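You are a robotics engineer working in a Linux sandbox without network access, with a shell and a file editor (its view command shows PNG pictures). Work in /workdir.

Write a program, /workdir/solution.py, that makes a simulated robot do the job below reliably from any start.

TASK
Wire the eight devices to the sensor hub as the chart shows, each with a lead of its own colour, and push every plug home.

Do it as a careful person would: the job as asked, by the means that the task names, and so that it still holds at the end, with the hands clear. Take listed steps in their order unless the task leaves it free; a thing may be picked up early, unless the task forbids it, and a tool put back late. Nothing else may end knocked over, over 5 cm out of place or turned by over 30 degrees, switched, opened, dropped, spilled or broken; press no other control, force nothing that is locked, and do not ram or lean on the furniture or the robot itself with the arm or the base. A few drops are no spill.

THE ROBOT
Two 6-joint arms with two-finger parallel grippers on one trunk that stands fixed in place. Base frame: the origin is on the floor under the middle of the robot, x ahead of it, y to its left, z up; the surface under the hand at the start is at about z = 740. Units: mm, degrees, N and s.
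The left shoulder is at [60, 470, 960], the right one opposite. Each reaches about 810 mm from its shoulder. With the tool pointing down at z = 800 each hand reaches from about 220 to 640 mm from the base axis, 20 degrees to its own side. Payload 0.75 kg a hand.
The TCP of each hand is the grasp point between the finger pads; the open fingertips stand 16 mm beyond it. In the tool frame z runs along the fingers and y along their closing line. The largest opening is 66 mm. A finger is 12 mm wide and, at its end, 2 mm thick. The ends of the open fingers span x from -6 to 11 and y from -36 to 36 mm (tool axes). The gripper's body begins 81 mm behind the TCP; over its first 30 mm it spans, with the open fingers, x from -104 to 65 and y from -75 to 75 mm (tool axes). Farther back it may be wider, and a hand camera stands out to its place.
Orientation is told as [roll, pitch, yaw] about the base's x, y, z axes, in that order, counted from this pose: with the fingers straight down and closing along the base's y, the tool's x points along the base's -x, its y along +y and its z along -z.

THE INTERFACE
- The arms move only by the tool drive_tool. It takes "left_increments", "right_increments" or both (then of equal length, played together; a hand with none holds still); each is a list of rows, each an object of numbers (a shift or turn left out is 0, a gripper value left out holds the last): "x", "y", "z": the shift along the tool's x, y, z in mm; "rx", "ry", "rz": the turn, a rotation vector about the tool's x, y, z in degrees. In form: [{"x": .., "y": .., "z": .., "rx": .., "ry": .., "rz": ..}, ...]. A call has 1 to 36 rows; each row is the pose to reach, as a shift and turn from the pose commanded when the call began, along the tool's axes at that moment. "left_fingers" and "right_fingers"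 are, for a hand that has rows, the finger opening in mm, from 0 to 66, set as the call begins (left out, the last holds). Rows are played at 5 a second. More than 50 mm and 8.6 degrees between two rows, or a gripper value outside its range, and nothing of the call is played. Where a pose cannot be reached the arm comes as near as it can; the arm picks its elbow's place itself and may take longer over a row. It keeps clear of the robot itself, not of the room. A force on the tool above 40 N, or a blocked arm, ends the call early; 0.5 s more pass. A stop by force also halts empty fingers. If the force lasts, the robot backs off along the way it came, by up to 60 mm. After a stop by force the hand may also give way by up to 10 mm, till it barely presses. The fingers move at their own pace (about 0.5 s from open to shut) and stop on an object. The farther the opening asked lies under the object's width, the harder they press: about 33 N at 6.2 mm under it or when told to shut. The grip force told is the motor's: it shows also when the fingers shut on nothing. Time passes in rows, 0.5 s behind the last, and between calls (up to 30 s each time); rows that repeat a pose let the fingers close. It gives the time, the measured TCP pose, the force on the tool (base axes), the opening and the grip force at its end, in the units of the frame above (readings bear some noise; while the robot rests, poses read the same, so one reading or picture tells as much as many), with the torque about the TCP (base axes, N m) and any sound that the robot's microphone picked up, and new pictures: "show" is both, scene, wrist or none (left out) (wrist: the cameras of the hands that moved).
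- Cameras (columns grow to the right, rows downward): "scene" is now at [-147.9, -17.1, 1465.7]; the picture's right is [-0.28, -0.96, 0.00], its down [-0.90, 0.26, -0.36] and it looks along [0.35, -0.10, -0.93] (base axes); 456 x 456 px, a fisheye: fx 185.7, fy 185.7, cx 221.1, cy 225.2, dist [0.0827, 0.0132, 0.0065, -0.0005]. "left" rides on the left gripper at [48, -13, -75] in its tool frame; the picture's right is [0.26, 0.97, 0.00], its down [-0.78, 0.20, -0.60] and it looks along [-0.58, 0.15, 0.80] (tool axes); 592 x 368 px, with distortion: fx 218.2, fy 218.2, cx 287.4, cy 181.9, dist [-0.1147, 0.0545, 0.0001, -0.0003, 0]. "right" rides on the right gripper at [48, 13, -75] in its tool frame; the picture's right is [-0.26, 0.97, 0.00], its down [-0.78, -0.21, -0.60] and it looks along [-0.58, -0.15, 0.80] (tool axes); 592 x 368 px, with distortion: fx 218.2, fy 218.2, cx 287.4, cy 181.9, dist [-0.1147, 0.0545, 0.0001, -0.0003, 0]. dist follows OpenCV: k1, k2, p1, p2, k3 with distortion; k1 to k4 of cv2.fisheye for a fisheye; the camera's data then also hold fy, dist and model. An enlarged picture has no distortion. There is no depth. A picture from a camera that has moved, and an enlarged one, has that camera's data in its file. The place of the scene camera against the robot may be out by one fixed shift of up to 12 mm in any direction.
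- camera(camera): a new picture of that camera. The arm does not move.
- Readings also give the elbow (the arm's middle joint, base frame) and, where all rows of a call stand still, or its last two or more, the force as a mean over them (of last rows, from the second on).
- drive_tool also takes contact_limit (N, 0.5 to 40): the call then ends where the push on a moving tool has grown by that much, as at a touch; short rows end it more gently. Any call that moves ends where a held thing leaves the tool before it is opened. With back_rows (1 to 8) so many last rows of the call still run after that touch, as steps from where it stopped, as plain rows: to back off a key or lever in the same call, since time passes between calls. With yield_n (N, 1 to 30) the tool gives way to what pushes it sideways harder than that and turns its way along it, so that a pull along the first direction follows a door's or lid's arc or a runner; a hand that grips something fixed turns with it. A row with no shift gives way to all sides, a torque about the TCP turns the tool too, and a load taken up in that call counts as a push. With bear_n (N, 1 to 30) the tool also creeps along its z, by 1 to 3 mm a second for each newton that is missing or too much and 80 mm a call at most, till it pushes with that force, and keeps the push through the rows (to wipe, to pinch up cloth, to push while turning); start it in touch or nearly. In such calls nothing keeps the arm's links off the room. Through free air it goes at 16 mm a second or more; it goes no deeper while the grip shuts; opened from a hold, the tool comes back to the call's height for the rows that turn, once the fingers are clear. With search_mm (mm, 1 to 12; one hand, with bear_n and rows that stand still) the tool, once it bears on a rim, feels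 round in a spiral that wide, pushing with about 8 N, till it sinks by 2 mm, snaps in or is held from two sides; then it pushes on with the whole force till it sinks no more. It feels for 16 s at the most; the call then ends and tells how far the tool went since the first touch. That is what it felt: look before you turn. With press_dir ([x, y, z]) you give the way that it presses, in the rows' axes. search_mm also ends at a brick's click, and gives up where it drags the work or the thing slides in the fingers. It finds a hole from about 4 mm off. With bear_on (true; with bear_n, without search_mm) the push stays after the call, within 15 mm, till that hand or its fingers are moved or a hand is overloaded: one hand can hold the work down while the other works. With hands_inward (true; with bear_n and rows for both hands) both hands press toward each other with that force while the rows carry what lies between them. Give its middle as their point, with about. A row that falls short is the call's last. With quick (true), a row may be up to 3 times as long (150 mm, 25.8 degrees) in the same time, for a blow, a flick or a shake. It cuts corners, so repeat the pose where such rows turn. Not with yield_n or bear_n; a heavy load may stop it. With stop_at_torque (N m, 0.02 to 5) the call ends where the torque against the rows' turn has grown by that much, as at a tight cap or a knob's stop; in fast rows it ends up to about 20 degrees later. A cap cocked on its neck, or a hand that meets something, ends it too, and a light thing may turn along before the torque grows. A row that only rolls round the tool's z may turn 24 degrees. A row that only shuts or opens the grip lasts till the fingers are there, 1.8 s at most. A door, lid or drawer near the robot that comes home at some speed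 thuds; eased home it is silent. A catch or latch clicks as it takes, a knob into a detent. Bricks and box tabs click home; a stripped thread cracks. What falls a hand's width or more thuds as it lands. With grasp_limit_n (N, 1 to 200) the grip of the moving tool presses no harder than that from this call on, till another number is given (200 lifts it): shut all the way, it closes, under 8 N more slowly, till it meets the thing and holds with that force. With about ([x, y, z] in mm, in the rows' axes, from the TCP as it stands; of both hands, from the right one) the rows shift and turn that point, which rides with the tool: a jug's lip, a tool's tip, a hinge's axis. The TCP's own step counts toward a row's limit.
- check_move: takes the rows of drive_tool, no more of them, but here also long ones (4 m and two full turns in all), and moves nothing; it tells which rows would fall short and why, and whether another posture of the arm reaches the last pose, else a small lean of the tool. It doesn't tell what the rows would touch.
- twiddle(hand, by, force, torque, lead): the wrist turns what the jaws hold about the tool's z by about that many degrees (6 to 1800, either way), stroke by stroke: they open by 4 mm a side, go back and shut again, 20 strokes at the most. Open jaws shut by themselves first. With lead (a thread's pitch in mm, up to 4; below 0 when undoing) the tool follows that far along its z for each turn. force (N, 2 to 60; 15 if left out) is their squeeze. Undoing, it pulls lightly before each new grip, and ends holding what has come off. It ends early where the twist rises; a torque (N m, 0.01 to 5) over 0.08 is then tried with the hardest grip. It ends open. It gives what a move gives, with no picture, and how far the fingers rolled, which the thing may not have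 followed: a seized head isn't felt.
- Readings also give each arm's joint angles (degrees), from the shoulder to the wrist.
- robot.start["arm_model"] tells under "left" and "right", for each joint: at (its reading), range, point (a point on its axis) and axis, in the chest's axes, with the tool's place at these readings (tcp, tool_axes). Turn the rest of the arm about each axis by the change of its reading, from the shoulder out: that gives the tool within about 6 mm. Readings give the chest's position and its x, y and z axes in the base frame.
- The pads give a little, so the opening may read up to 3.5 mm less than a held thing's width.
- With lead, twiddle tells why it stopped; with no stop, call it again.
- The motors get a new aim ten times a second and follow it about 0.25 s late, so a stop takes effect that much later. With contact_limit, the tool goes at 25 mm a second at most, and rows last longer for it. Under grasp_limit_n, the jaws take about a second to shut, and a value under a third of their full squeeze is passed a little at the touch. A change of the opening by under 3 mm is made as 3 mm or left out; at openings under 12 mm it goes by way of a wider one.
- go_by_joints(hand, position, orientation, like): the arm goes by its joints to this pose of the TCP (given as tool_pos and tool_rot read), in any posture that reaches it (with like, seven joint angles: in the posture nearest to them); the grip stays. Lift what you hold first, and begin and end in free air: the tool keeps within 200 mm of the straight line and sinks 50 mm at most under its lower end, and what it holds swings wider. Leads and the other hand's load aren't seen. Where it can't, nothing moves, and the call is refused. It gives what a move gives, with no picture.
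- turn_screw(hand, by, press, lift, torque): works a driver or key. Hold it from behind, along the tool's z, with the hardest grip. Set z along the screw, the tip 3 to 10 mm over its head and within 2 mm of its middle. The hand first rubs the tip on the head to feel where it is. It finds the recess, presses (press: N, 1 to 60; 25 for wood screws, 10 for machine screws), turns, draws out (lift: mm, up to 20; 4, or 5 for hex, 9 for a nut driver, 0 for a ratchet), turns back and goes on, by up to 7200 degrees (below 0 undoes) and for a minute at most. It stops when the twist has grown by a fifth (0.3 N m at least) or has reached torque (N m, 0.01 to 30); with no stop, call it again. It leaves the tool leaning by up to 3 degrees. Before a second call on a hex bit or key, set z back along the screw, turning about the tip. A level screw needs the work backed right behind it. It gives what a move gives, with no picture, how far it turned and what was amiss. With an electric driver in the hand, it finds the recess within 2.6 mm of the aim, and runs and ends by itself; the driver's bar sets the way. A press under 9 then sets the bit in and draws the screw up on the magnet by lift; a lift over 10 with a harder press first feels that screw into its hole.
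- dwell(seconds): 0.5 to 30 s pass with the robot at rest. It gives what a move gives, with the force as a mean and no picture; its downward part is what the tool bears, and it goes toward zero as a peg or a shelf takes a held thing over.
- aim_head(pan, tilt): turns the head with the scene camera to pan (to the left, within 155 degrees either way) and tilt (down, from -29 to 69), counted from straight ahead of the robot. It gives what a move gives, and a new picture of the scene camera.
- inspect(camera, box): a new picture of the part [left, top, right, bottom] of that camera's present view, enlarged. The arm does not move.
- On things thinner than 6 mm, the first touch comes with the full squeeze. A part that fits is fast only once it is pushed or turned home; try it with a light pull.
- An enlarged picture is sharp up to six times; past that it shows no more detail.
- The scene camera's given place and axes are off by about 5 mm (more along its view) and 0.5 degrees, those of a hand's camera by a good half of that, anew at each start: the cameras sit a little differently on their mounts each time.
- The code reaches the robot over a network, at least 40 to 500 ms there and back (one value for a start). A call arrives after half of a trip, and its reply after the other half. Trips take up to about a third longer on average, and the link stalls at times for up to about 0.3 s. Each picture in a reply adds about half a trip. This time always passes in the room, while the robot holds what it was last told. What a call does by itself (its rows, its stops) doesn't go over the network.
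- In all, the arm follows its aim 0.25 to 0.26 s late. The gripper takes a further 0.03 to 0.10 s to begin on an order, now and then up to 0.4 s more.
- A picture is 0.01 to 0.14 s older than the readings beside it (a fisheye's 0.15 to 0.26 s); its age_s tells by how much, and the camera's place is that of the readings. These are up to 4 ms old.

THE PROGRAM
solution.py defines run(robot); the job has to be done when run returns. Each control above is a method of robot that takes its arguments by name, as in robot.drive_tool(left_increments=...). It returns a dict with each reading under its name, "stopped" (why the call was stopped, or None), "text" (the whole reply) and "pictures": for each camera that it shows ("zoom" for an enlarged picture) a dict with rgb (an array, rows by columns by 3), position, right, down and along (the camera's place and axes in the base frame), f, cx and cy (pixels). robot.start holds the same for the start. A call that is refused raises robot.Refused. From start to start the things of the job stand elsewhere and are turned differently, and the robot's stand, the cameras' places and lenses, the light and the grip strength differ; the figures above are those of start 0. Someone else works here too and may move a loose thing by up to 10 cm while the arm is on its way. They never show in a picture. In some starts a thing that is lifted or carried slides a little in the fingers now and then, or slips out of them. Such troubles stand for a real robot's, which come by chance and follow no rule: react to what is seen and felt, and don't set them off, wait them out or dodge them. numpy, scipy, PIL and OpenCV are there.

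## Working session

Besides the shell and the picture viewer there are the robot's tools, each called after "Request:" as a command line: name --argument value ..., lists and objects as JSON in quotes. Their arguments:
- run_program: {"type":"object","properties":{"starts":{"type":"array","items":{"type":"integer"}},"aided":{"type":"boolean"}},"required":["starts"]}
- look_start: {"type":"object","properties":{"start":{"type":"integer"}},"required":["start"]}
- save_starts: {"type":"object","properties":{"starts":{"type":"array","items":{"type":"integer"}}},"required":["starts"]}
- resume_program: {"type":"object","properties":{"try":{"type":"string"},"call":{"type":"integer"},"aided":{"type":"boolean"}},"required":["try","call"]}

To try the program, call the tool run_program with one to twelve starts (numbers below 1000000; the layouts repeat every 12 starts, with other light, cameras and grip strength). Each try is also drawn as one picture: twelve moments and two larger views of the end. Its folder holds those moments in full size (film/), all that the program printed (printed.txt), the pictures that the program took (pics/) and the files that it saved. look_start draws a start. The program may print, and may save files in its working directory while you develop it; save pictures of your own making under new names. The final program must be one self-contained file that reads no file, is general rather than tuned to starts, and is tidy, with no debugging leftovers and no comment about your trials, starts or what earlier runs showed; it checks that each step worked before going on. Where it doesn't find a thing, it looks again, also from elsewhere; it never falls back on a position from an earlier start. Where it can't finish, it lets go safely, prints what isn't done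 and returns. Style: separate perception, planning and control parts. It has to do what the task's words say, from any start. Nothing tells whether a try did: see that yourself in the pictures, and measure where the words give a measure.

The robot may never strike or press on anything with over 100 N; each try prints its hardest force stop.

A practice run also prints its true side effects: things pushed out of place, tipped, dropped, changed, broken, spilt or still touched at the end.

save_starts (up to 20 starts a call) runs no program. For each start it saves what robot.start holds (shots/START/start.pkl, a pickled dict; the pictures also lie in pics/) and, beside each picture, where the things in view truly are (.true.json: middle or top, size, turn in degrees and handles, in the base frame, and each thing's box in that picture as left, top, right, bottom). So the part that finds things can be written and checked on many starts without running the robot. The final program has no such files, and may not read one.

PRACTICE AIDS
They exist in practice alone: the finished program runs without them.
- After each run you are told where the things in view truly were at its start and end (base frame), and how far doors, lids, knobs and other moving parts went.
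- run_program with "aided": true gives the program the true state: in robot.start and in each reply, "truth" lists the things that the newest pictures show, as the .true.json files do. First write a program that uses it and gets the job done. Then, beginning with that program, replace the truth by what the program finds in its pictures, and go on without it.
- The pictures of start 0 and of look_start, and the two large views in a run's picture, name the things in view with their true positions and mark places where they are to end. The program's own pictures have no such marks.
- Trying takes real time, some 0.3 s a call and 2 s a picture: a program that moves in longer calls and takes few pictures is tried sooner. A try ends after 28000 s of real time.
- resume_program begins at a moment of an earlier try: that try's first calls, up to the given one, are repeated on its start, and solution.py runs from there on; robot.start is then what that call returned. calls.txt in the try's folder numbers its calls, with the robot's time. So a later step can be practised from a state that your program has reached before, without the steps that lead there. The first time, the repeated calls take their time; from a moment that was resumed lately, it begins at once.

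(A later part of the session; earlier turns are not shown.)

```bash
cd /workdir; ls; ls src dev runs; wc -l src/*; cat dev/mk.sh; cat src/00_head.py src/10_geometry.py
```

```text
dev
pics
runs
shots
solution.py
src
start0
dev:
a1.py
a2.py
a3.py
a4.py
a5.py
base.py
cam.py
ctl.py
draw.py
e1.py
e2.py
kin.py
mk.sh
mont.py
rec.py
show.py
t1.py
t2.py
t3.py
t4.py
t5.py
t6.py
t7.py
t8.py
t9.py

runs:
002_start1
003_start0
004_start0
004_start1
004_start10
004_start11
004_start2
004_start3
004_start4
004_start5
004_start6
004_start7
004_start8
004_start9
005_start0
006_start0
007_start0
008_start0
009_start0
010_start0
011_start0
012_start0
013_start0
014_start0
015_start13
015_start14
015_start15
015_start16
016_start17

src:
00_head.py
10_geometry.py
15_arm.py
20_rack.py
25_leads.py
28_close.py
40_control.py
   42 src/00_head.py
  179 src/10_geometry.py
   90 src/15_arm.py
  173 src/20_rack.py
  265 src/25_leads.py
  115 src/28_close.py
  186 src/40_control.py
 1050 total
#!/bin/bash
# mk.sh [extra files]: builds solution.py (and /tmp/sol.py for offline tests)
cd /workdir; cat src/*.py > /tmp/sol.py; cat src/*.py "$@" > solution.py
"""Wires the eight devices to the sensor hub as the chart shows.

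Lengths are in mm, angles in degrees, poses are 4x4 matrices. Unless said otherwise,
places are in the rack frame, which the head camera finds anew in every run: its origin
lies on the table under the middle of the rack's face, x points into the rack, z up.
"""
import copy
import itertools
import math
from dataclasses import dataclass

import cv2
import numpy as np
from scipy import ndimage
from scipy.optimize import least_squares, linear_sum_assignment
from scipy.spatial import cKDTree
from scipy.spatial.transform import Rotation

# Dimensions of the equipment.
TABLE_Z = 740.0
SOCKET_Z = 42.0
DEVICE_Y = (405.0, 335.0, 265.0, 195.0, -195.0, -265.0, -335.0, -405.0)
PORT_Y = tuple(126.0 - 36.0 * k for k in range(8))
HOLE_RADIUS = 4.7
RING_RADIUS = 10.5

# A plug's outline as (place along its axis from the middle, radius); the tip is last.
PLUG_OUTLINE = np.array([(-27.5, 3.0), (-16.6, 4.9), (-16.5, 6.0), (-15.0, 7.4), (6.3, 7.4),
                         (6.5, 6.9), (17.5, 6.9), (17.6, 4.0), (27.5, 4.0)])
PLUG_HALF = 27.5
PLUG_RADIUS = 7.4
SEAT_DEPTH = 10.0
CABLE_RADIUS = 2.2
CABLE_LENGTH = 408.0

X, Y, Z = np.eye(3)


class Trouble(Exception):
    """A step did not work out."""


# ======================================================================================
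# Geometry
# ======================================================================================

def turn(vector):
    """Rotation matrix of a rotation vector in degrees."""
    return cv2.Rodrigues(np.radians(np.asarray(vector, float)))[0]


def turn_vector(matrix):
    return Rotation.from_matrix(matrix).as_rotvec(degrees=True)


def pose(position=(0, 0, 0), rotation=np.eye(3)):
    result = np.eye(4)
    result[:3, :3], result[:3, 3] = rotation, position
    return result


def small_pose(values):
    """Pose of three shifts and a rotation vector."""
    return pose(values[:3], turn(values[3:6]))


def inverse(frame):
    return pose(-frame[:3, :3].T @ frame[:3, 3], frame[:3, :3].T)


def apply(frame, points):
    return np.asarray(points, float) @ frame[:3, :3].T + frame[:3, 3]


def shifted(frame, shift):
    return pose(frame[:3, 3] + shift, frame[:3, :3])


def difference(goal, frame):
    """Shift and rotation vector that lead from a pose to the goal."""
    return np.r_[goal[:3, 3] - frame[:3, 3], turn_vector(goal[:3, :3] @ frame[:3, :3].T)]


def unit(vectors):
    return vectors / np.maximum(np.linalg.norm(vectors, axis=-1, keepdims=True), 1e-9)


def wrap(angle):
    return (angle + 180.0) % 360.0 - 180.0


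def direction(heading):
    angle = np.radians(heading)
    return np.stack([np.cos(angle), np.sin(angle), 0.0 * angle], -1)


FINGERS_DOWN = np.diag([-1.0, 1.0, -1.0])


def tool_rotation(heading=0.0, lean=0.0, roll=0.0):
    """Fingers down, leaning towards the heading and rolled about it."""
    return turn(heading * Z) @ turn(roll * X) @ turn(-lean * Y) @ FINGERS_DOWN


class Grid:
    """A raster on a plane: pixel (row, column) lies at corner + row * down + column * right."""

    def __init__(self, corner, down, right, shape):
        self.corner, self.down, self.right = (np.array(v, float) for v in (corner, down, right))
        self.shape = tuple(int(round(n)) for n in shape)

    @classmethod
    def upright(cls, y, z, half_width, half_height, step, x=0.0):
        """On a plane parallel to the rack's face, as seen from the robot."""
        return cls((x, y + half_width, z + half_height), -step * Z, -step * Y,
                   (2 * half_height / step + 1, 2 * half_width / step + 1))

    @classmethod
    def level(cls, x, y, half_depth, half_width, step, z):
        """On a level plane, as seen from above."""
        return cls((x + half_depth, y + half_width, z), -step * X, -step * Y,
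                   (2 * half_depth / step + 1, 2 * half_width / step + 1))

    def point(self, row, column):
        return self.corner + np.multiply.outer(row, self.down) + np.multiply.outer(column, self.right)

    def points(self):
        return self.point(*np.indices(self.shape))

    def pixel(self, points):
        offset = np.asarray(points) - self.corner
        return tuple(offset @ axis / (axis @ axis) for axis in (self.down, self.right))


class View:
    """A picture with the lens and the pose of its camera."""

    def __init__(self, picture):
        self.rgb = np.asarray(picture['rgb'])
        self.focal = np.array([picture['f'], picture.get('fy', picture['f'])], float)
        self.centre = np.array([picture['cx'], picture['cy']], float)
        self.model, self.dist = picture.get('model'), picture.get('dist')
        axes = np.array([picture['right'], picture['down'], picture['along']], float).T
        self.pose = pose(picture['position'], Rotation.from_matrix(axes).as_matrix())

    @property
    def eye(self):
        return self.pose[:3, 3]

    def moved(self, frame):
        view = copy.copy(self)
        view.pose = frame @ self.pose
        return view

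    def project(self, points):
        local = apply(inverse(self.pose), points)
        flat = local[..., :2] / np.maximum(local[..., 2:], 1e-3)
        square = (flat ** 2).sum(-1, keepdims=True)
        if self.model == 'fisheye':
            angle = np.arctan(np.sqrt(square))
            bent = angle * np.polyval([*self.dist[3::-1], 1.0], angle ** 2)
            flat = unit(flat) * bent
        elif self.dist is not None:
            k1, k2, p1, p2, k3 = self.dist
            square = np.minimum(square, 4.0)
            skew = np.array([p2, p1])
            flat = flat * (np.polyval([k3, k2, k1, 1.0], square) + 2 * flat @ skew[:, None]) + square * skew
        return flat * self.focal + self.centre

    def rays(self, pixels):
        """Directions of sight in an enlarged picture, which has no distortion."""
        flat = (np.asarray(pixels, float) - self.centre) / self.focal
        return unit(np.concatenate([flat, np.ones_like(flat[..., :1])], -1) @ self.pose[:3, :3].T)

    def contains(self, pixels, margin=2):
        return ((pixels > margin) & (pixels < np.array(self.rgb.shape[1::-1]) - 1 - margin)).all(-1)

    def sample(self, points):
        """Colours at a raster of points, and which of them are in the picture."""
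        pixels = self.project(points).astype(np.float32)
        return cv2.remap(self.rgb, pixels, None, cv2.INTER_CUBIC), self.contains(pixels)


def mosaic(views, grid):
    """The pictures laid onto a grid, later ones on top, and which part of it they cover."""
    points = grid.points()
    image, seen = np.zeros(grid.shape + (3,), np.uint8), np.zeros(grid.shape, bool)
    for view in views:
        colours, inside = view.sample(points)
        image[inside] = colours[inside]
        seen |= inside
    return image, seen


def peak(scores):
    """Row and column of the maximum to a fraction of a pixel, and its score (0 at the border)."""
    row, column = np.unravel_index(scores.argmax(), scores.shape)
    if not (0 < row < scores.shape[0] - 1 and 0 < column < scores.shape[1] - 1):
        return row, column, 0.0

    def vertex(before, top, after):
        return (after - before) / (2 * (2 * top - before - after) + 1e-9)

    return (row + vertex(*scores[row - 1:row + 2, column]),
            column + vertex(*scores[row, column - 1:column + 2]), float(scores[row, column]))


def tone(image):
    """Brightness, compressed so that dark and light parts show alike contrast."""
    return np.sqrt(0.3 * image.max(-1) + 0.7 * image.min(-1) + 4.0).astype(np.float32)


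def yellowness(colours):
    red, green, blue = np.moveaxis(np.asarray(colours, np.float32), -1, 0)
    return (np.minimum(red, 1.3 * green) - blue) / (red + 10.0)


def colour_name(colours):
    return 'yellow' if np.median(yellowness(colours)) > 0.4 else 'grey'
```

```bash
cd /workdir; cat src/15_arm.py src/20_rack.py
```

```text
class Kinematics:
    """An arm's six joints as its readings tell them, in the base frame."""

    def __init__(self, model, chest):
        self.used = [j for j, axis in enumerate(model['axis']) if np.any(axis)]
        self.home, self.limits = (np.array(model[key], float)[self.used] for key in ('at', 'range'))
        self.points = apply(chest, np.array(model['point'])[self.used])
        self.axes = unit(np.array(model['axis'], float)[self.used]) @ chest[:3, :3].T
        axes = Rotation.from_matrix(np.array(model['tool_axes']).T).as_matrix()
        self.tool = chest @ pose(model['tcp'], axes)

    def chain(self, joints):
        """The tool's pose, and a point and the axis of each joint."""
        frame, points, axes = np.eye(4), [], []
        for point, axis, angle in zip(self.points, self.axes, joints - self.home):
            points.append(apply(frame, point))
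            axes.append(frame[:3, :3] @ axis)
            rotation = turn(axis * angle)
            frame = frame @ pose(point - rotation @ point, rotation)
        return frame @ self.tool, np.array(points), np.array(axes)

    def forward(self, joints):
        return self.chain(joints)[0]

    def jacobian(self, joints):
        """Shift and turn of the tool for a degree of each joint."""
        tool, points, axes = self.chain(joints)
        return np.c_[np.radians(np.cross(axes, tool[:3, 3] - points)), axes].T

    def solve(self, goal, joints):
        """The joint angles near the given ones that reach the goal, or None."""
        for _ in range(80):
            step = np.linalg.solve(self.jacobian(joints), difference(goal, self.forward(joints)))
            largest = np.abs(step).max()
            joints = joints + step * min(1.0, 10.0 / max(largest, 1e-9))
            if largest < 1e-3:
                return joints
        return None

    def loads(self, joints):
        """The lever with which the weight beyond each joint turns it, as a part of the upper arm's length."""
        tool, points, axes = self.chain(joints)
        hand = apply(tool, (0, 0, -110))
        middles = np.array([hand, (points[2] + hand) / 2, (points[3] + hand) / 2, hand, hand, hand])
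        return (np.cross(middles - points, -Z) * axes).sum(1) / np.linalg.norm(self.points[2] - self.points[1])


class Calibration:
    """Where a hand truly is in the rack frame for given joint readings.

    The readings are out by an offset and a sag of each joint. These, the camera's seat on
    the hand and the place of the base are fitted to what the hand's camera sees of the rack.
    """
    SPREAD = np.r_[[2.0] * 6, [1.0] * 6, [3.0] * 3, [0.3] * 3, 12, 12, 1.0, 0.1, 0.1, 1.0]

    def __init__(self, kinematics, base, mount):
        self.kinematics, self.given_base, self.given_mount = kinematics, base, mount
        self.sights = []
        self._set(np.zeros(len(self.SPREAD)))

    def _set(self, values):
        self.values, self.offset, self.sag = values, values[:6], values[6:12]
        self.mount = self.given_mount @ small_pose(values[12:18])
        self.base = small_pose(values[18:]) @ self.given_base

    def _errors(self, joints):
        return self.offset + self.sag * self.kinematics.loads(joints)

    def tool(self, joints):
        return self.base @ self.kinematics.forward(joints + self._errors(joints))

    def joints(self, tool, near):
        """The joint readings at which the hand has this true pose, or None."""
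        true = self.kinematics.solve(inverse(self.base) @ tool, near + self._errors(near))
        return None if true is None else true - self._errors(true - self._errors(true))

    def place(self, view, joints):
        """The view of the hand's camera at these joint readings, in the rack frame."""
        given = self.kinematics.forward(joints) @ self.given_mount
        return view.moved(self.tool(joints) @ self.mount @ inverse(given))

    def fit(self):
        def errors(values):
            self._set(values)
            misses = [(self.place(v, q).project(p) - uv).ravel() / 0.6 for v, q, p, uv in self.sights]
            return np.concatenate(misses + [values / self.SPREAD])

        self._set(least_squares(errors, self.values, loss='soft_l1', x_scale=self.SPREAD).x)


# ======================================================================================
# Perception: the rack and the chart
# ======================================================================================

def socket_point(y):
    return np.array([0.0, y, SOCKET_Z])


def find_hub(view):
    """Rough pose of the rack in the base frame, from the row of white rings on the hub."""
    step = 1.5
    grid = Grid.level(560, 0, 180, 420, step, TABLE_Z + SOCKET_Z)
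    radii = np.hypot(*np.mgrid[-9:10, -9:10]) * step
    ring = ndimage.gaussian_filter(((radii > HOLE_RADIUS) & (radii < RING_RADIUS)).astype(np.float32), 0.7)
    rings = cv2.matchTemplate(np.pad(tone(view.sample(grid.points())[0]), 9, 'edge'), ring, cv2.TM_CCOEFF_NORMED)
    rings = ndimage.maximum_filter(rings, 3) + 0.1 * rings
    best = (0.0, None)
    for heading in np.arange(-15.0, 15.1, 1.0):
        along = direction(heading + 90)[:2] / step
        row = np.array([np.roll(rings, np.round(y * along).astype(int), (0, 1)) for y in PORT_Y])
        i, j, score = peak((row.mean(0) + row.min(0)) / 2)
        if score > best[0]:
            best = (score, pose(grid.point(i, j) - SOCKET_Z * Z, turn(heading * Z)))
    return best[1] if best[0] > 0.45 else None


def find_holes(view, reach):
    """(point, pixel) of each empty socket that shows within reach of where it is expected."""
    step, size = 0.25, 36
    radii = np.hypot(*np.mgrid[-size:size + 1, -size:size + 1]) * step
    disc = np.clip(2 * (radii - HOLE_RADIUS) + 0.5, 0, 1).astype(np.float32)
    found = []
    for y in DEVICE_Y + PORT_Y:
        grid = Grid.upright(y, SOCKET_Z, size * step + reach, size * step + reach, step)
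        image, inside = view.sample(grid.points())
        if inside.all():
            i, j, score = peak(cv2.matchTemplate(image.max(2).astype(np.float32), disc, cv2.TM_CCOEFF_NORMED))
            if score > 0.7:
                found.append((socket_point(y), view.project(grid.point(i + size, j + size))))
    return found


def fit_head(views, rough):
    """The transform that takes the head camera's views into the rack frame, fitted to the sockets."""
    start = inverse(rough)
    eye = pose(apply(start, views[0].eye))

    def frame(values):
        return eye @ small_pose(values) @ inverse(eye) @ start

    values = np.zeros(6)
    for reach in (9, 9, 4):
        holes = [(view, *hole) for view in views for hole in find_holes(view.moved(frame(values)), reach)]
        if len(holes) < 8:
            return None

        def errors(trial):
            misses = [view.moved(frame(trial)).project(point) - pixel for view, point, pixel in holes]
            return np.r_[np.ravel(misses) / 0.2, trial / (40, 40, 40, 0.4, 0.4, 3)]

        values = least_squares(errors, values, loss='soft_l1').x
    return frame(values) if len({point[1] for _, point, _ in holes}) >= 14 else None


class Face:
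    """The look of the rack's face, by which a hand camera finds its own place."""
    STEP = 0.5

    def __init__(self, views):
        self.grid = Grid.upright(0, SOCKET_Z + 20, 480, 75, self.STEP)
        self.texture = tone(mosaic(views, self.grid)[0])
        self.patches = [(y, SOCKET_Z + dz, width, height) for y in PORT_Y
                        for dz, width, height in ((0, 13, 13), (24, 12, 8), (36, 12, 8))]
        self.patches += [(y, SOCKET_Z, 9, 9) for y in DEVICE_Y]
        self.patches += [(y + dy, SOCKET_Z + dz, 10, 9) for y in DEVICE_Y for dy in (-19, 0, 19) for dz in (26, 43)]

    def _correlate(self, view, reach):
        image, inside = view.sample(self.grid.points())
        image, reach = tone(image), int(reach / self.STEP)
        for y, z, width, height in self.patches:
            point = np.array([0.0, y, z])
            i, j = (int(round(v)) for v in self.grid.pixel(point))
            a, b = int(height / self.STEP), int(width / self.STEP)
            patch = np.s_[i - a:i + a + 1, j - b:j + b + 1]
            if inside[patch].all() and unit(point - view.eye)[0] > 0.4:
                around = image[i - a - reach:i + a + reach + 1, j - b - reach:j + b + reach + 1]
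                yield point, cv2.matchTemplate(around, self.texture[patch], cv2.TM_CCOEFF_NORMED)

    def _offset(self, i, j, scores):
        middle = (len(scores) - 1) / 2
        return self.grid.point(i - middle, j - middle) - self.grid.corner

    def match(self, view):
        """Points of the face and the pixels at which the view shows them, or None."""
        votes = sum(ndimage.maximum_filter(np.maximum(scores - 0.55, 0), 9) for _, scores in self._correlate(view, 34))
        if np.isscalar(votes):
            return None
        eye = pose(view.eye)
        values = np.r_[-self._offset(*peak(ndimage.gaussian_filter(votes, 2))[:2], votes), 0, 0, 0]

        def placed(trial):
            return view.moved(eye @ small_pose(trial) @ inverse(eye))

        for reach, least in ((9, 0.7), (4, 0.8), (2, 0.85)):
            points, pixels = [], []
            for point, scores in self._correlate(placed(values), reach):
                i, j, score = peak(scores)
                if score > least:
                    points.append(point)
                    pixels.append(placed(values).project(point + self._offset(i, j, scores)))
            if len(points) < 6:
                return None
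            values = least_squares(
                lambda trial: np.r_[(placed(trial).project(points) - pixels).ravel() / 0.3, trial[:3] / 30, trial[3:] / 8],
                values, loss='soft_l1').x
        good = np.linalg.norm(placed(values).project(points) - pixels, axis=1) < 0.7
        return (np.array(points)[good], np.array(pixels)[good]) if good.sum() >= 6 else None


@dataclass
class Link:
    """One row of the chart: the places of a device's socket and of its port, and the lead's colour."""
    device: float
    port: float
    colour: str

    def __str__(self):
        return (f'the {self.colour} lead from device {DEVICE_Y.index(self.device) + 1} from the left '
                f'to port {PORT_Y.index(self.port) + 1}')


CHART_X = 95.0
CHART_CELLS = [(y, z) for y in (177.0, -130.0) for z in (286.0, 251.0, 216.0, 181.5)]
LABEL_LINES_Z = (84.0, 70.0)


def text_strip(views, grid, height=20):
    """The line of dark text on a grid, cut to its extent and scaled to a fixed height."""
    image = mosaic(views, grid)[0].max(2).astype(np.float32)
    ink, paper = np.percentile(image, (4, 85))
    dark = image < 0.6 * ink + 0.4 * paper
    labels, _ = ndimage.label(dark)
    dark &= ~np.isin(labels, np.r_[labels[0], labels[-1]])
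    rows, columns = np.nonzero(dark)
    if len(rows) < 50:
        raise Trouble('a name cannot be read')
    cut = image[rows.min():rows.max() + 1, columns.min():columns.max() + 1]
    return cv2.resize(np.clip((paper - cut) / (paper - ink), 0, 1), (height * cut.shape[1] // len(cut), height))


def read_chart(views):
    """Finds each device's label among the chart's rows, which run from port 1 to port 8."""
    def signature(strip):
        strip = ndimage.gaussian_filter(cv2.resize(strip, (220, 20)), (1.2, 2.2))
        return unit((strip - strip.mean()).ravel())

    rows = [signature(text_strip(views, Grid.upright(y, z, 90, 14, 0.5, CHART_X))) for y, z in CHART_CELLS]
    labels = []
    for y in DEVICE_Y:
        first, second = (text_strip(views, Grid.upright(y, z, 27.5, 7.5, 0.25)) for z in LABEL_LINES_Z)
        labels.append(signature(np.hstack([first, np.zeros((20, 9)), second])))
    likeness = np.array(labels) @ np.array(rows).T
    devices, ports = linear_sum_assignment(-likeness)
    if likeness[devices, ports].mean() < 0.55:
        raise Trouble('the labels do not match the chart')
    links = []
    for device, port in zip(devices, ports):
        y, z = CHART_CELLS[port]
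        chip = mosaic(views, Grid.upright(y - 130, z, 30, 9, 1.0, CHART_X))[0]
        links.append(Link(DEVICE_Y[device], PORT_Y[port], colour_name(chip)))
    return links
```

```bash
cd /workdir; cat src/25_leads.py
```

```text
# ======================================================================================
# Perception: the leads on the table
# ======================================================================================

@dataclass(eq=False)
class Plug:
    """A plug's middle and the unit vector towards its tip."""
    centre: np.ndarray
    axis: np.ndarray
    score: float = 1.0
    socket: float = None

    @classmethod
    def seated(cls, y):
        return cls(socket_point(y) + (SEAT_DEPTH - PLUG_HALF) * X, X, socket=y)

    @property
    def heading(self):
        return math.degrees(math.atan2(self.axis[1], self.axis[0]))

    def at(self, along):
        return self.centre + np.multiply.outer(along, self.axis)

    def moved(self, frame):
        return Plug(apply(frame, self.centre), frame[:3, :3] @ self.axis, self.score)


@dataclass(eq=False)
class Lead:
    colour: str
    plugs: list
    link: Link = None
    cable: np.ndarray = None
    roam: float = 8.0
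    cost: float = 0.0

    def loose(self):
        return [plug for plug in self.plugs if plug.socket is None]


def plug_radius(along):
    return np.interp(along, *PLUG_OUTLINE.T, left=CABLE_RADIUS, right=0.0)


class TableMap:
    """The table in front of the rack as seen from above."""
    STEP = 1.5
    RIDGE_ANGLES = 18
    HIDDEN_BEFORE_X = -318.0

    def __init__(self, views):
        self.grid = Grid.level(-165, 0, 195, 530, self.STEP, PLUG_RADIUS)
        fine = Grid(self.grid.point(-0.25, -0.25), self.grid.down / 2, self.grid.right / 2, 2 * np.array(self.grid.shape))
        image, seen = mosaic(views, fine)
        self.image = cv2.resize(image, self.grid.shape[::-1], interpolation=cv2.INTER_AREA)
        self.seen = seen[::2, ::2] & (self.grid.points()[..., 0] > self.HIDDEN_BEFORE_X)
        self.eye = views[0].eye
        self.light = np.log(self.image.max(2) + 12.0).astype(np.float32)
        self.light[~seen[::2, ::2]] = np.median(self.light[self.seen])
        self.yellow = yellowness(self.image)
        self.ridges = self._ridges()
        self.plugs = self._plugs()

    def _kernel_axes(self, heading, size):
        x, y = -np.mgrid[-size:size + 1, -size:size + 1] * self.STEP
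        cos, sin = direction(heading)[:2]
        return x * cos + y * sin, y * cos - x * sin

    def _ridges(self):
        """For each colour and direction, how much each place looks like a piece of cable (0 to 1)."""
        table = cv2.morphologyEx(cv2.medianBlur(self.light, 5), cv2.MORPH_OPEN, np.ones((17, 17), np.uint8))
        table = cv2.blur(table, (17, 17))
        yellow = np.clip((self.yellow - 0.2) / 0.3, 0, 1)
        layers = {'yellow': yellow, 'grey': np.clip((self.light - table - 0.08) / 0.3, 0, 1) * (1 - yellow)}
        ridges = {colour: [] for colour in layers}
        for heading in np.arange(self.RIDGE_ANGLES) * 180 / self.RIDGE_ANGLES:
            along, across = self._kernel_axes(heading, 7)
            middle, *sides = (np.exp(-(along / 5.5) ** 2 - ((across - t) / 1.2) ** 2) for t in (0, -4.5, 4.5))
            for colour, layer in layers.items():
                core, left, right = (cv2.filter2D(layer, -1, k / k.sum()) for k in (middle, *sides))
                ridges[colour].append(core - 0.45 * np.minimum(left, right) - 0.25 * np.maximum(left, right))
        return {colour: np.clip(np.array(stack) / 0.75, 0, 1) for colour, stack in ridges.items()}

    def _plugs(self):
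        """Whatever looks like a loose plug, by colour. A doubtful one is listed both ways round."""
        light = self.light - self.light.mean()
        headings, scores = np.arange(0, 360, 10), []
        for heading in headings:
            along, across = self._kernel_axes(heading, 29)
            inside = np.clip((plug_radius(along) - np.abs(across)) / self.STEP + 0.5, 0, 1) * (along < PLUG_HALF)
            weight = (np.abs(across) < 13) * (np.abs(along + 3) < 37) * np.where((along > 6.5) & (inside > 0), 0.6, 1.0)
            shape = inside - (inside * weight).sum() / weight.sum()
            spread = cv2.filter2D(light ** 2, -1, weight) - cv2.filter2D(light, -1, weight) ** 2 / weight.sum()
            norm = np.sqrt((shape ** 2 * weight).sum() * (np.maximum(spread, 0) + weight.sum() * 0.05 ** 2))
            scores.append(cv2.filter2D(light, -1, shape * weight) / norm)
        scores = np.array(scores)
        tops = (scores == ndimage.maximum_filter(scores, (7, 11, 11), mode=('wrap', 'nearest', 'nearest'))) & (scores > 0.45)
        found = {'yellow': [], 'grey': []}
        for k, i, j in sorted(zip(*np.nonzero(tops)), key=lambda index: -scores[index]):
            before, top, after = scores[[k - 1, k, (k + 1) % len(headings)], i, j]
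            heading = headings[k] + 5 * (after - before) / (2 * top - before - after + 1e-9)
            plug = Plug(self.grid.point(i, j), direction(heading), float(top))
            body = self.cells(plug.at(np.arange(-14, 5, 2.0)))
            if plug.at(np.array([-20, 20]))[:, 0].max() < -5 and self.seen[body].all():
                colour = colour_name(self.image[body])
                fan = heading + np.arange(-24, 25, 6)
                tails = plug.at(-PLUG_HALF) - np.multiply.outer([6, 12, 18, 24], direction(fan))
                plug.score -= 0.35 * self.lack_of_cable(colour, tails, fan).min(1).mean()
                found[colour].append(plug)
        return {colour: sorted((plug for plug in plugs if plug.score > 0.45), key=lambda plug: -plug.score)[:14]
                for colour, plugs in found.items()}

    def cells(self, points):
        return tuple(np.clip(np.round(v).astype(int), 0, n - 1) for v, n in zip(self.grid.pixel(points), self.grid.shape))

    def lack_of_cable(self, colour, points, headings):
        """0 where a cable of this colour runs through the point along the heading, 1 where none does."""
        cells = self.cells(points)
        layer = np.round(np.asarray(headings) * self.RIDGE_ANGLES / 180).astype(int) % self.RIDGE_ANGLES
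        return np.where(self.seen[cells], (1 - self.ridges[colour][(layer, *cells)]) ** 2, 0.2)

    def flatten(self, points):
        """Where points above the table show on the map."""
        sight = points - self.eye
        return self.eye + sight * (PLUG_RADIUS - self.eye[2]) / sight[..., 2:]


class Trail:
    """The likely courses of a cable from a plug to about its middle, found by a beam search."""
    STRIDE, WIDTH, LEEWAY = 4.0, 400, 10
    BENDS = np.array([0, -4, 4, -9, 9, -16, 16, -26, 26.0])

    def __init__(self, table, plug, colour):
        start, behind = table.flatten(plug.at(np.array([-PLUG_HALF, -PLUG_HALF - 5])))
        heading = Plug(start, behind - start).heading
        places = start + np.outer([0, -1.5, 1.5, -3, 3], direction(heading + 90))
        headings, turning, costs = np.full(5, heading), np.zeros(5), np.zeros(5)
        self.half = int((CABLE_LENGTH / 2 + (0 if plug.socket is None else 30)) / self.STRIDE)
        self.history, ends, self.end_index = [], [], []
        for count in range(self.half + self.LEEWAY):
            parents = np.repeat(np.arange(len(places)), len(self.BENDS))
            bends = np.tile(self.BENDS, len(places))
            headings = headings[parents] + bends
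            places = places[parents] + self.STRIDE * direction(headings)
            costs = (costs[parents] + table.lack_of_cable(colour, places, headings)
                     + (bends / 35) ** 2 + ((bends - turning[parents]) / 30) ** 2)
            order = np.argsort(costs)
            cells = np.round(places[:, :2] / 3) @ (1e5, 1e2) + np.round(headings % 360 / 12)
            keep = order[np.sort(np.unique(cells[order], return_index=True)[1])[:self.WIDTH]]
            places, headings, turning, costs = places[keep], headings[keep], bends[keep], costs[keep]
            self.history.append((places, parents[keep]))
            surplus = np.full(len(keep), (count + 1 - self.half) * self.STRIDE / 14)
            state = np.c_[places[:, :2] / 3, direction(headings)[:, :2] * 4, np.sqrt(costs), surplus]
            if count + 1 == self.half:
                self.middle = state
            if count + self.LEEWAY >= self.half:
                ends.append(state)
                self.end_index += [(count, k) for k in range(len(keep))]
        self.ends = cKDTree(np.vstack(ends))

    def _course(self, count, index):
        course = []
        for places, parents in self.history[count::-1]:
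            course.append(places[index])
            index = parents[index]
        return np.array(course[::-1])

    def join(self, other):
        """Cost and course of the best cable from this plug to the other's."""
        gaps, partners = other.ends.query(self.middle * (1, 1, -1, -1, 0, 0), distance_upper_bound=8.0)
        costs = gaps ** 2 + self.middle[:, 4] ** 2
        best = costs.argmin()
        if not np.isfinite(costs[best]):
            return np.inf, None
        return costs[best], np.vstack([self._course(self.half - 1, best), other._course(*other.end_index[partners[best]])[::-1]])


def overlapping(first, second):
    along = np.linspace(-14, 14, 8)
    return np.linalg.norm(first.at(along)[:, None] - second.at(along), axis=2).min() < 7


def cheapest_disjoint(choices, clash):
    """One (cost, plugs, ...) from each list such that no two plugs clash and the sum of costs is least."""
    partial = [(0.0, (), ())]
    for options in choices:
        partial = sorted(((cost + option[0], used + option[1], chosen + (option,))
                          for cost, used, chosen in partial for option in options
                          if not any((a, b) in clash for a in used for b in option[1])),
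                         key=lambda entry: entry[0])[:300]
    return partial[0][2] if partial else ()


class LeadFinder:
    """Tells which plugs on a map of the table belong to which lead of one colour."""
    WORST_CABLE, UNSEEN = 30.0, 26.0

    def __init__(self, table, colour):
        self.table, self.colour = table, colour
        self.plugs = table.plugs[colour]
        self.trails = {plug: Trail(table, plug, colour) for plug in self.plugs}
        self.clash = {(a, b) for a in self.plugs for b in self.plugs if overlapping(a, b)}
        self.cables = {}

    def _cable(self, first, second):
        if (first, second) not in self.cables:
            if first not in self.trails:
                self.trails[first] = Trail(self.table, first, self.colour)
            cost, course = self.trails[first].join(self.trails[second])
            self.cables[first, second] = (cost, course) if cost < self.WORST_CABLE else (self.WORST_CABLE, None)
        return self.cables[first, second]

    def _pairs(self):
        return [pair for pair in itertools.combinations(self.plugs, 2) if pair not in self.clash]

    @staticmethod
    def _doubt(plug):
        return 35 * max(0.82 - plug.score, 0)

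    def discover(self, count):
        """So many leads, of which nothing is known yet; the two plugs of an unused lead lie close."""
        options = []
        for pair in self._pairs():
            cost, course = self._cable(*pair)
            apart = np.linalg.norm(pair[0].centre - pair[1].centre)
            if course is not None:
                options.append((cost + sum(map(self._doubt, pair)) + min(apart, 200) / 30, pair, course))
        chosen = cheapest_disjoint([options] * count, self.clash)
        return [Lead(self.colour, list(pair), cable=course) for _, pair, course in chosen]

    def _options(self, lead):
        def moved(old, new):
            shift = np.linalg.norm(new.centre - old.centre) + 25 * np.linalg.norm(new.axis - old.axis)
            return self._doubt(new) + 5 * math.log1p(shift / lead.roam)

        options, loose = [], lead.loose()
        if len(loose) == 2:
            for pair in self._pairs():
                cost, course = self._cable(*pair)
                for order in (pair, pair[::-1]):
                    options.append((cost + sum(map(moved, loose, order)), order, order, course))
            for plug, k in itertools.product(self.plugs, (0, 1)):
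                order = (plug, None) if k == 0 else (None, plug)
                options.append((moved(loose[k], plug) + self.UNSEEN, (plug,), order, None))
        else:
            seated = next(plug for plug in lead.plugs if plug.socket is not None)
            for plug in self.plugs:
                cost, course = self._cable(seated, plug)
                options.append((cost + moved(loose[0], plug), (plug,), (plug,), course))
        options = sorted(options, key=lambda option: option[0])[:25]
        return options + [(self.UNSEEN * (len(loose) + 0.5), (), (None,) * len(loose), None)]

    def update(self, leads):
        """Gives known leads the plugs that fit the cables' courses and their last places best."""
        chosen = cheapest_disjoint([self._options(lead) for lead in leads], self.clash)
        for lead, (cost, _, found, course) in zip(leads, chosen):
            for old, new in zip(lead.loose(), found):
                old.score = 0.0 if new is None else new.score
                if new is not None:
                    old.centre, old.axis = new.centre, new.axis
            lead.cable, lead.cost = course, cost
            if None not in found:
                lead.roam = Lead.roam
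```

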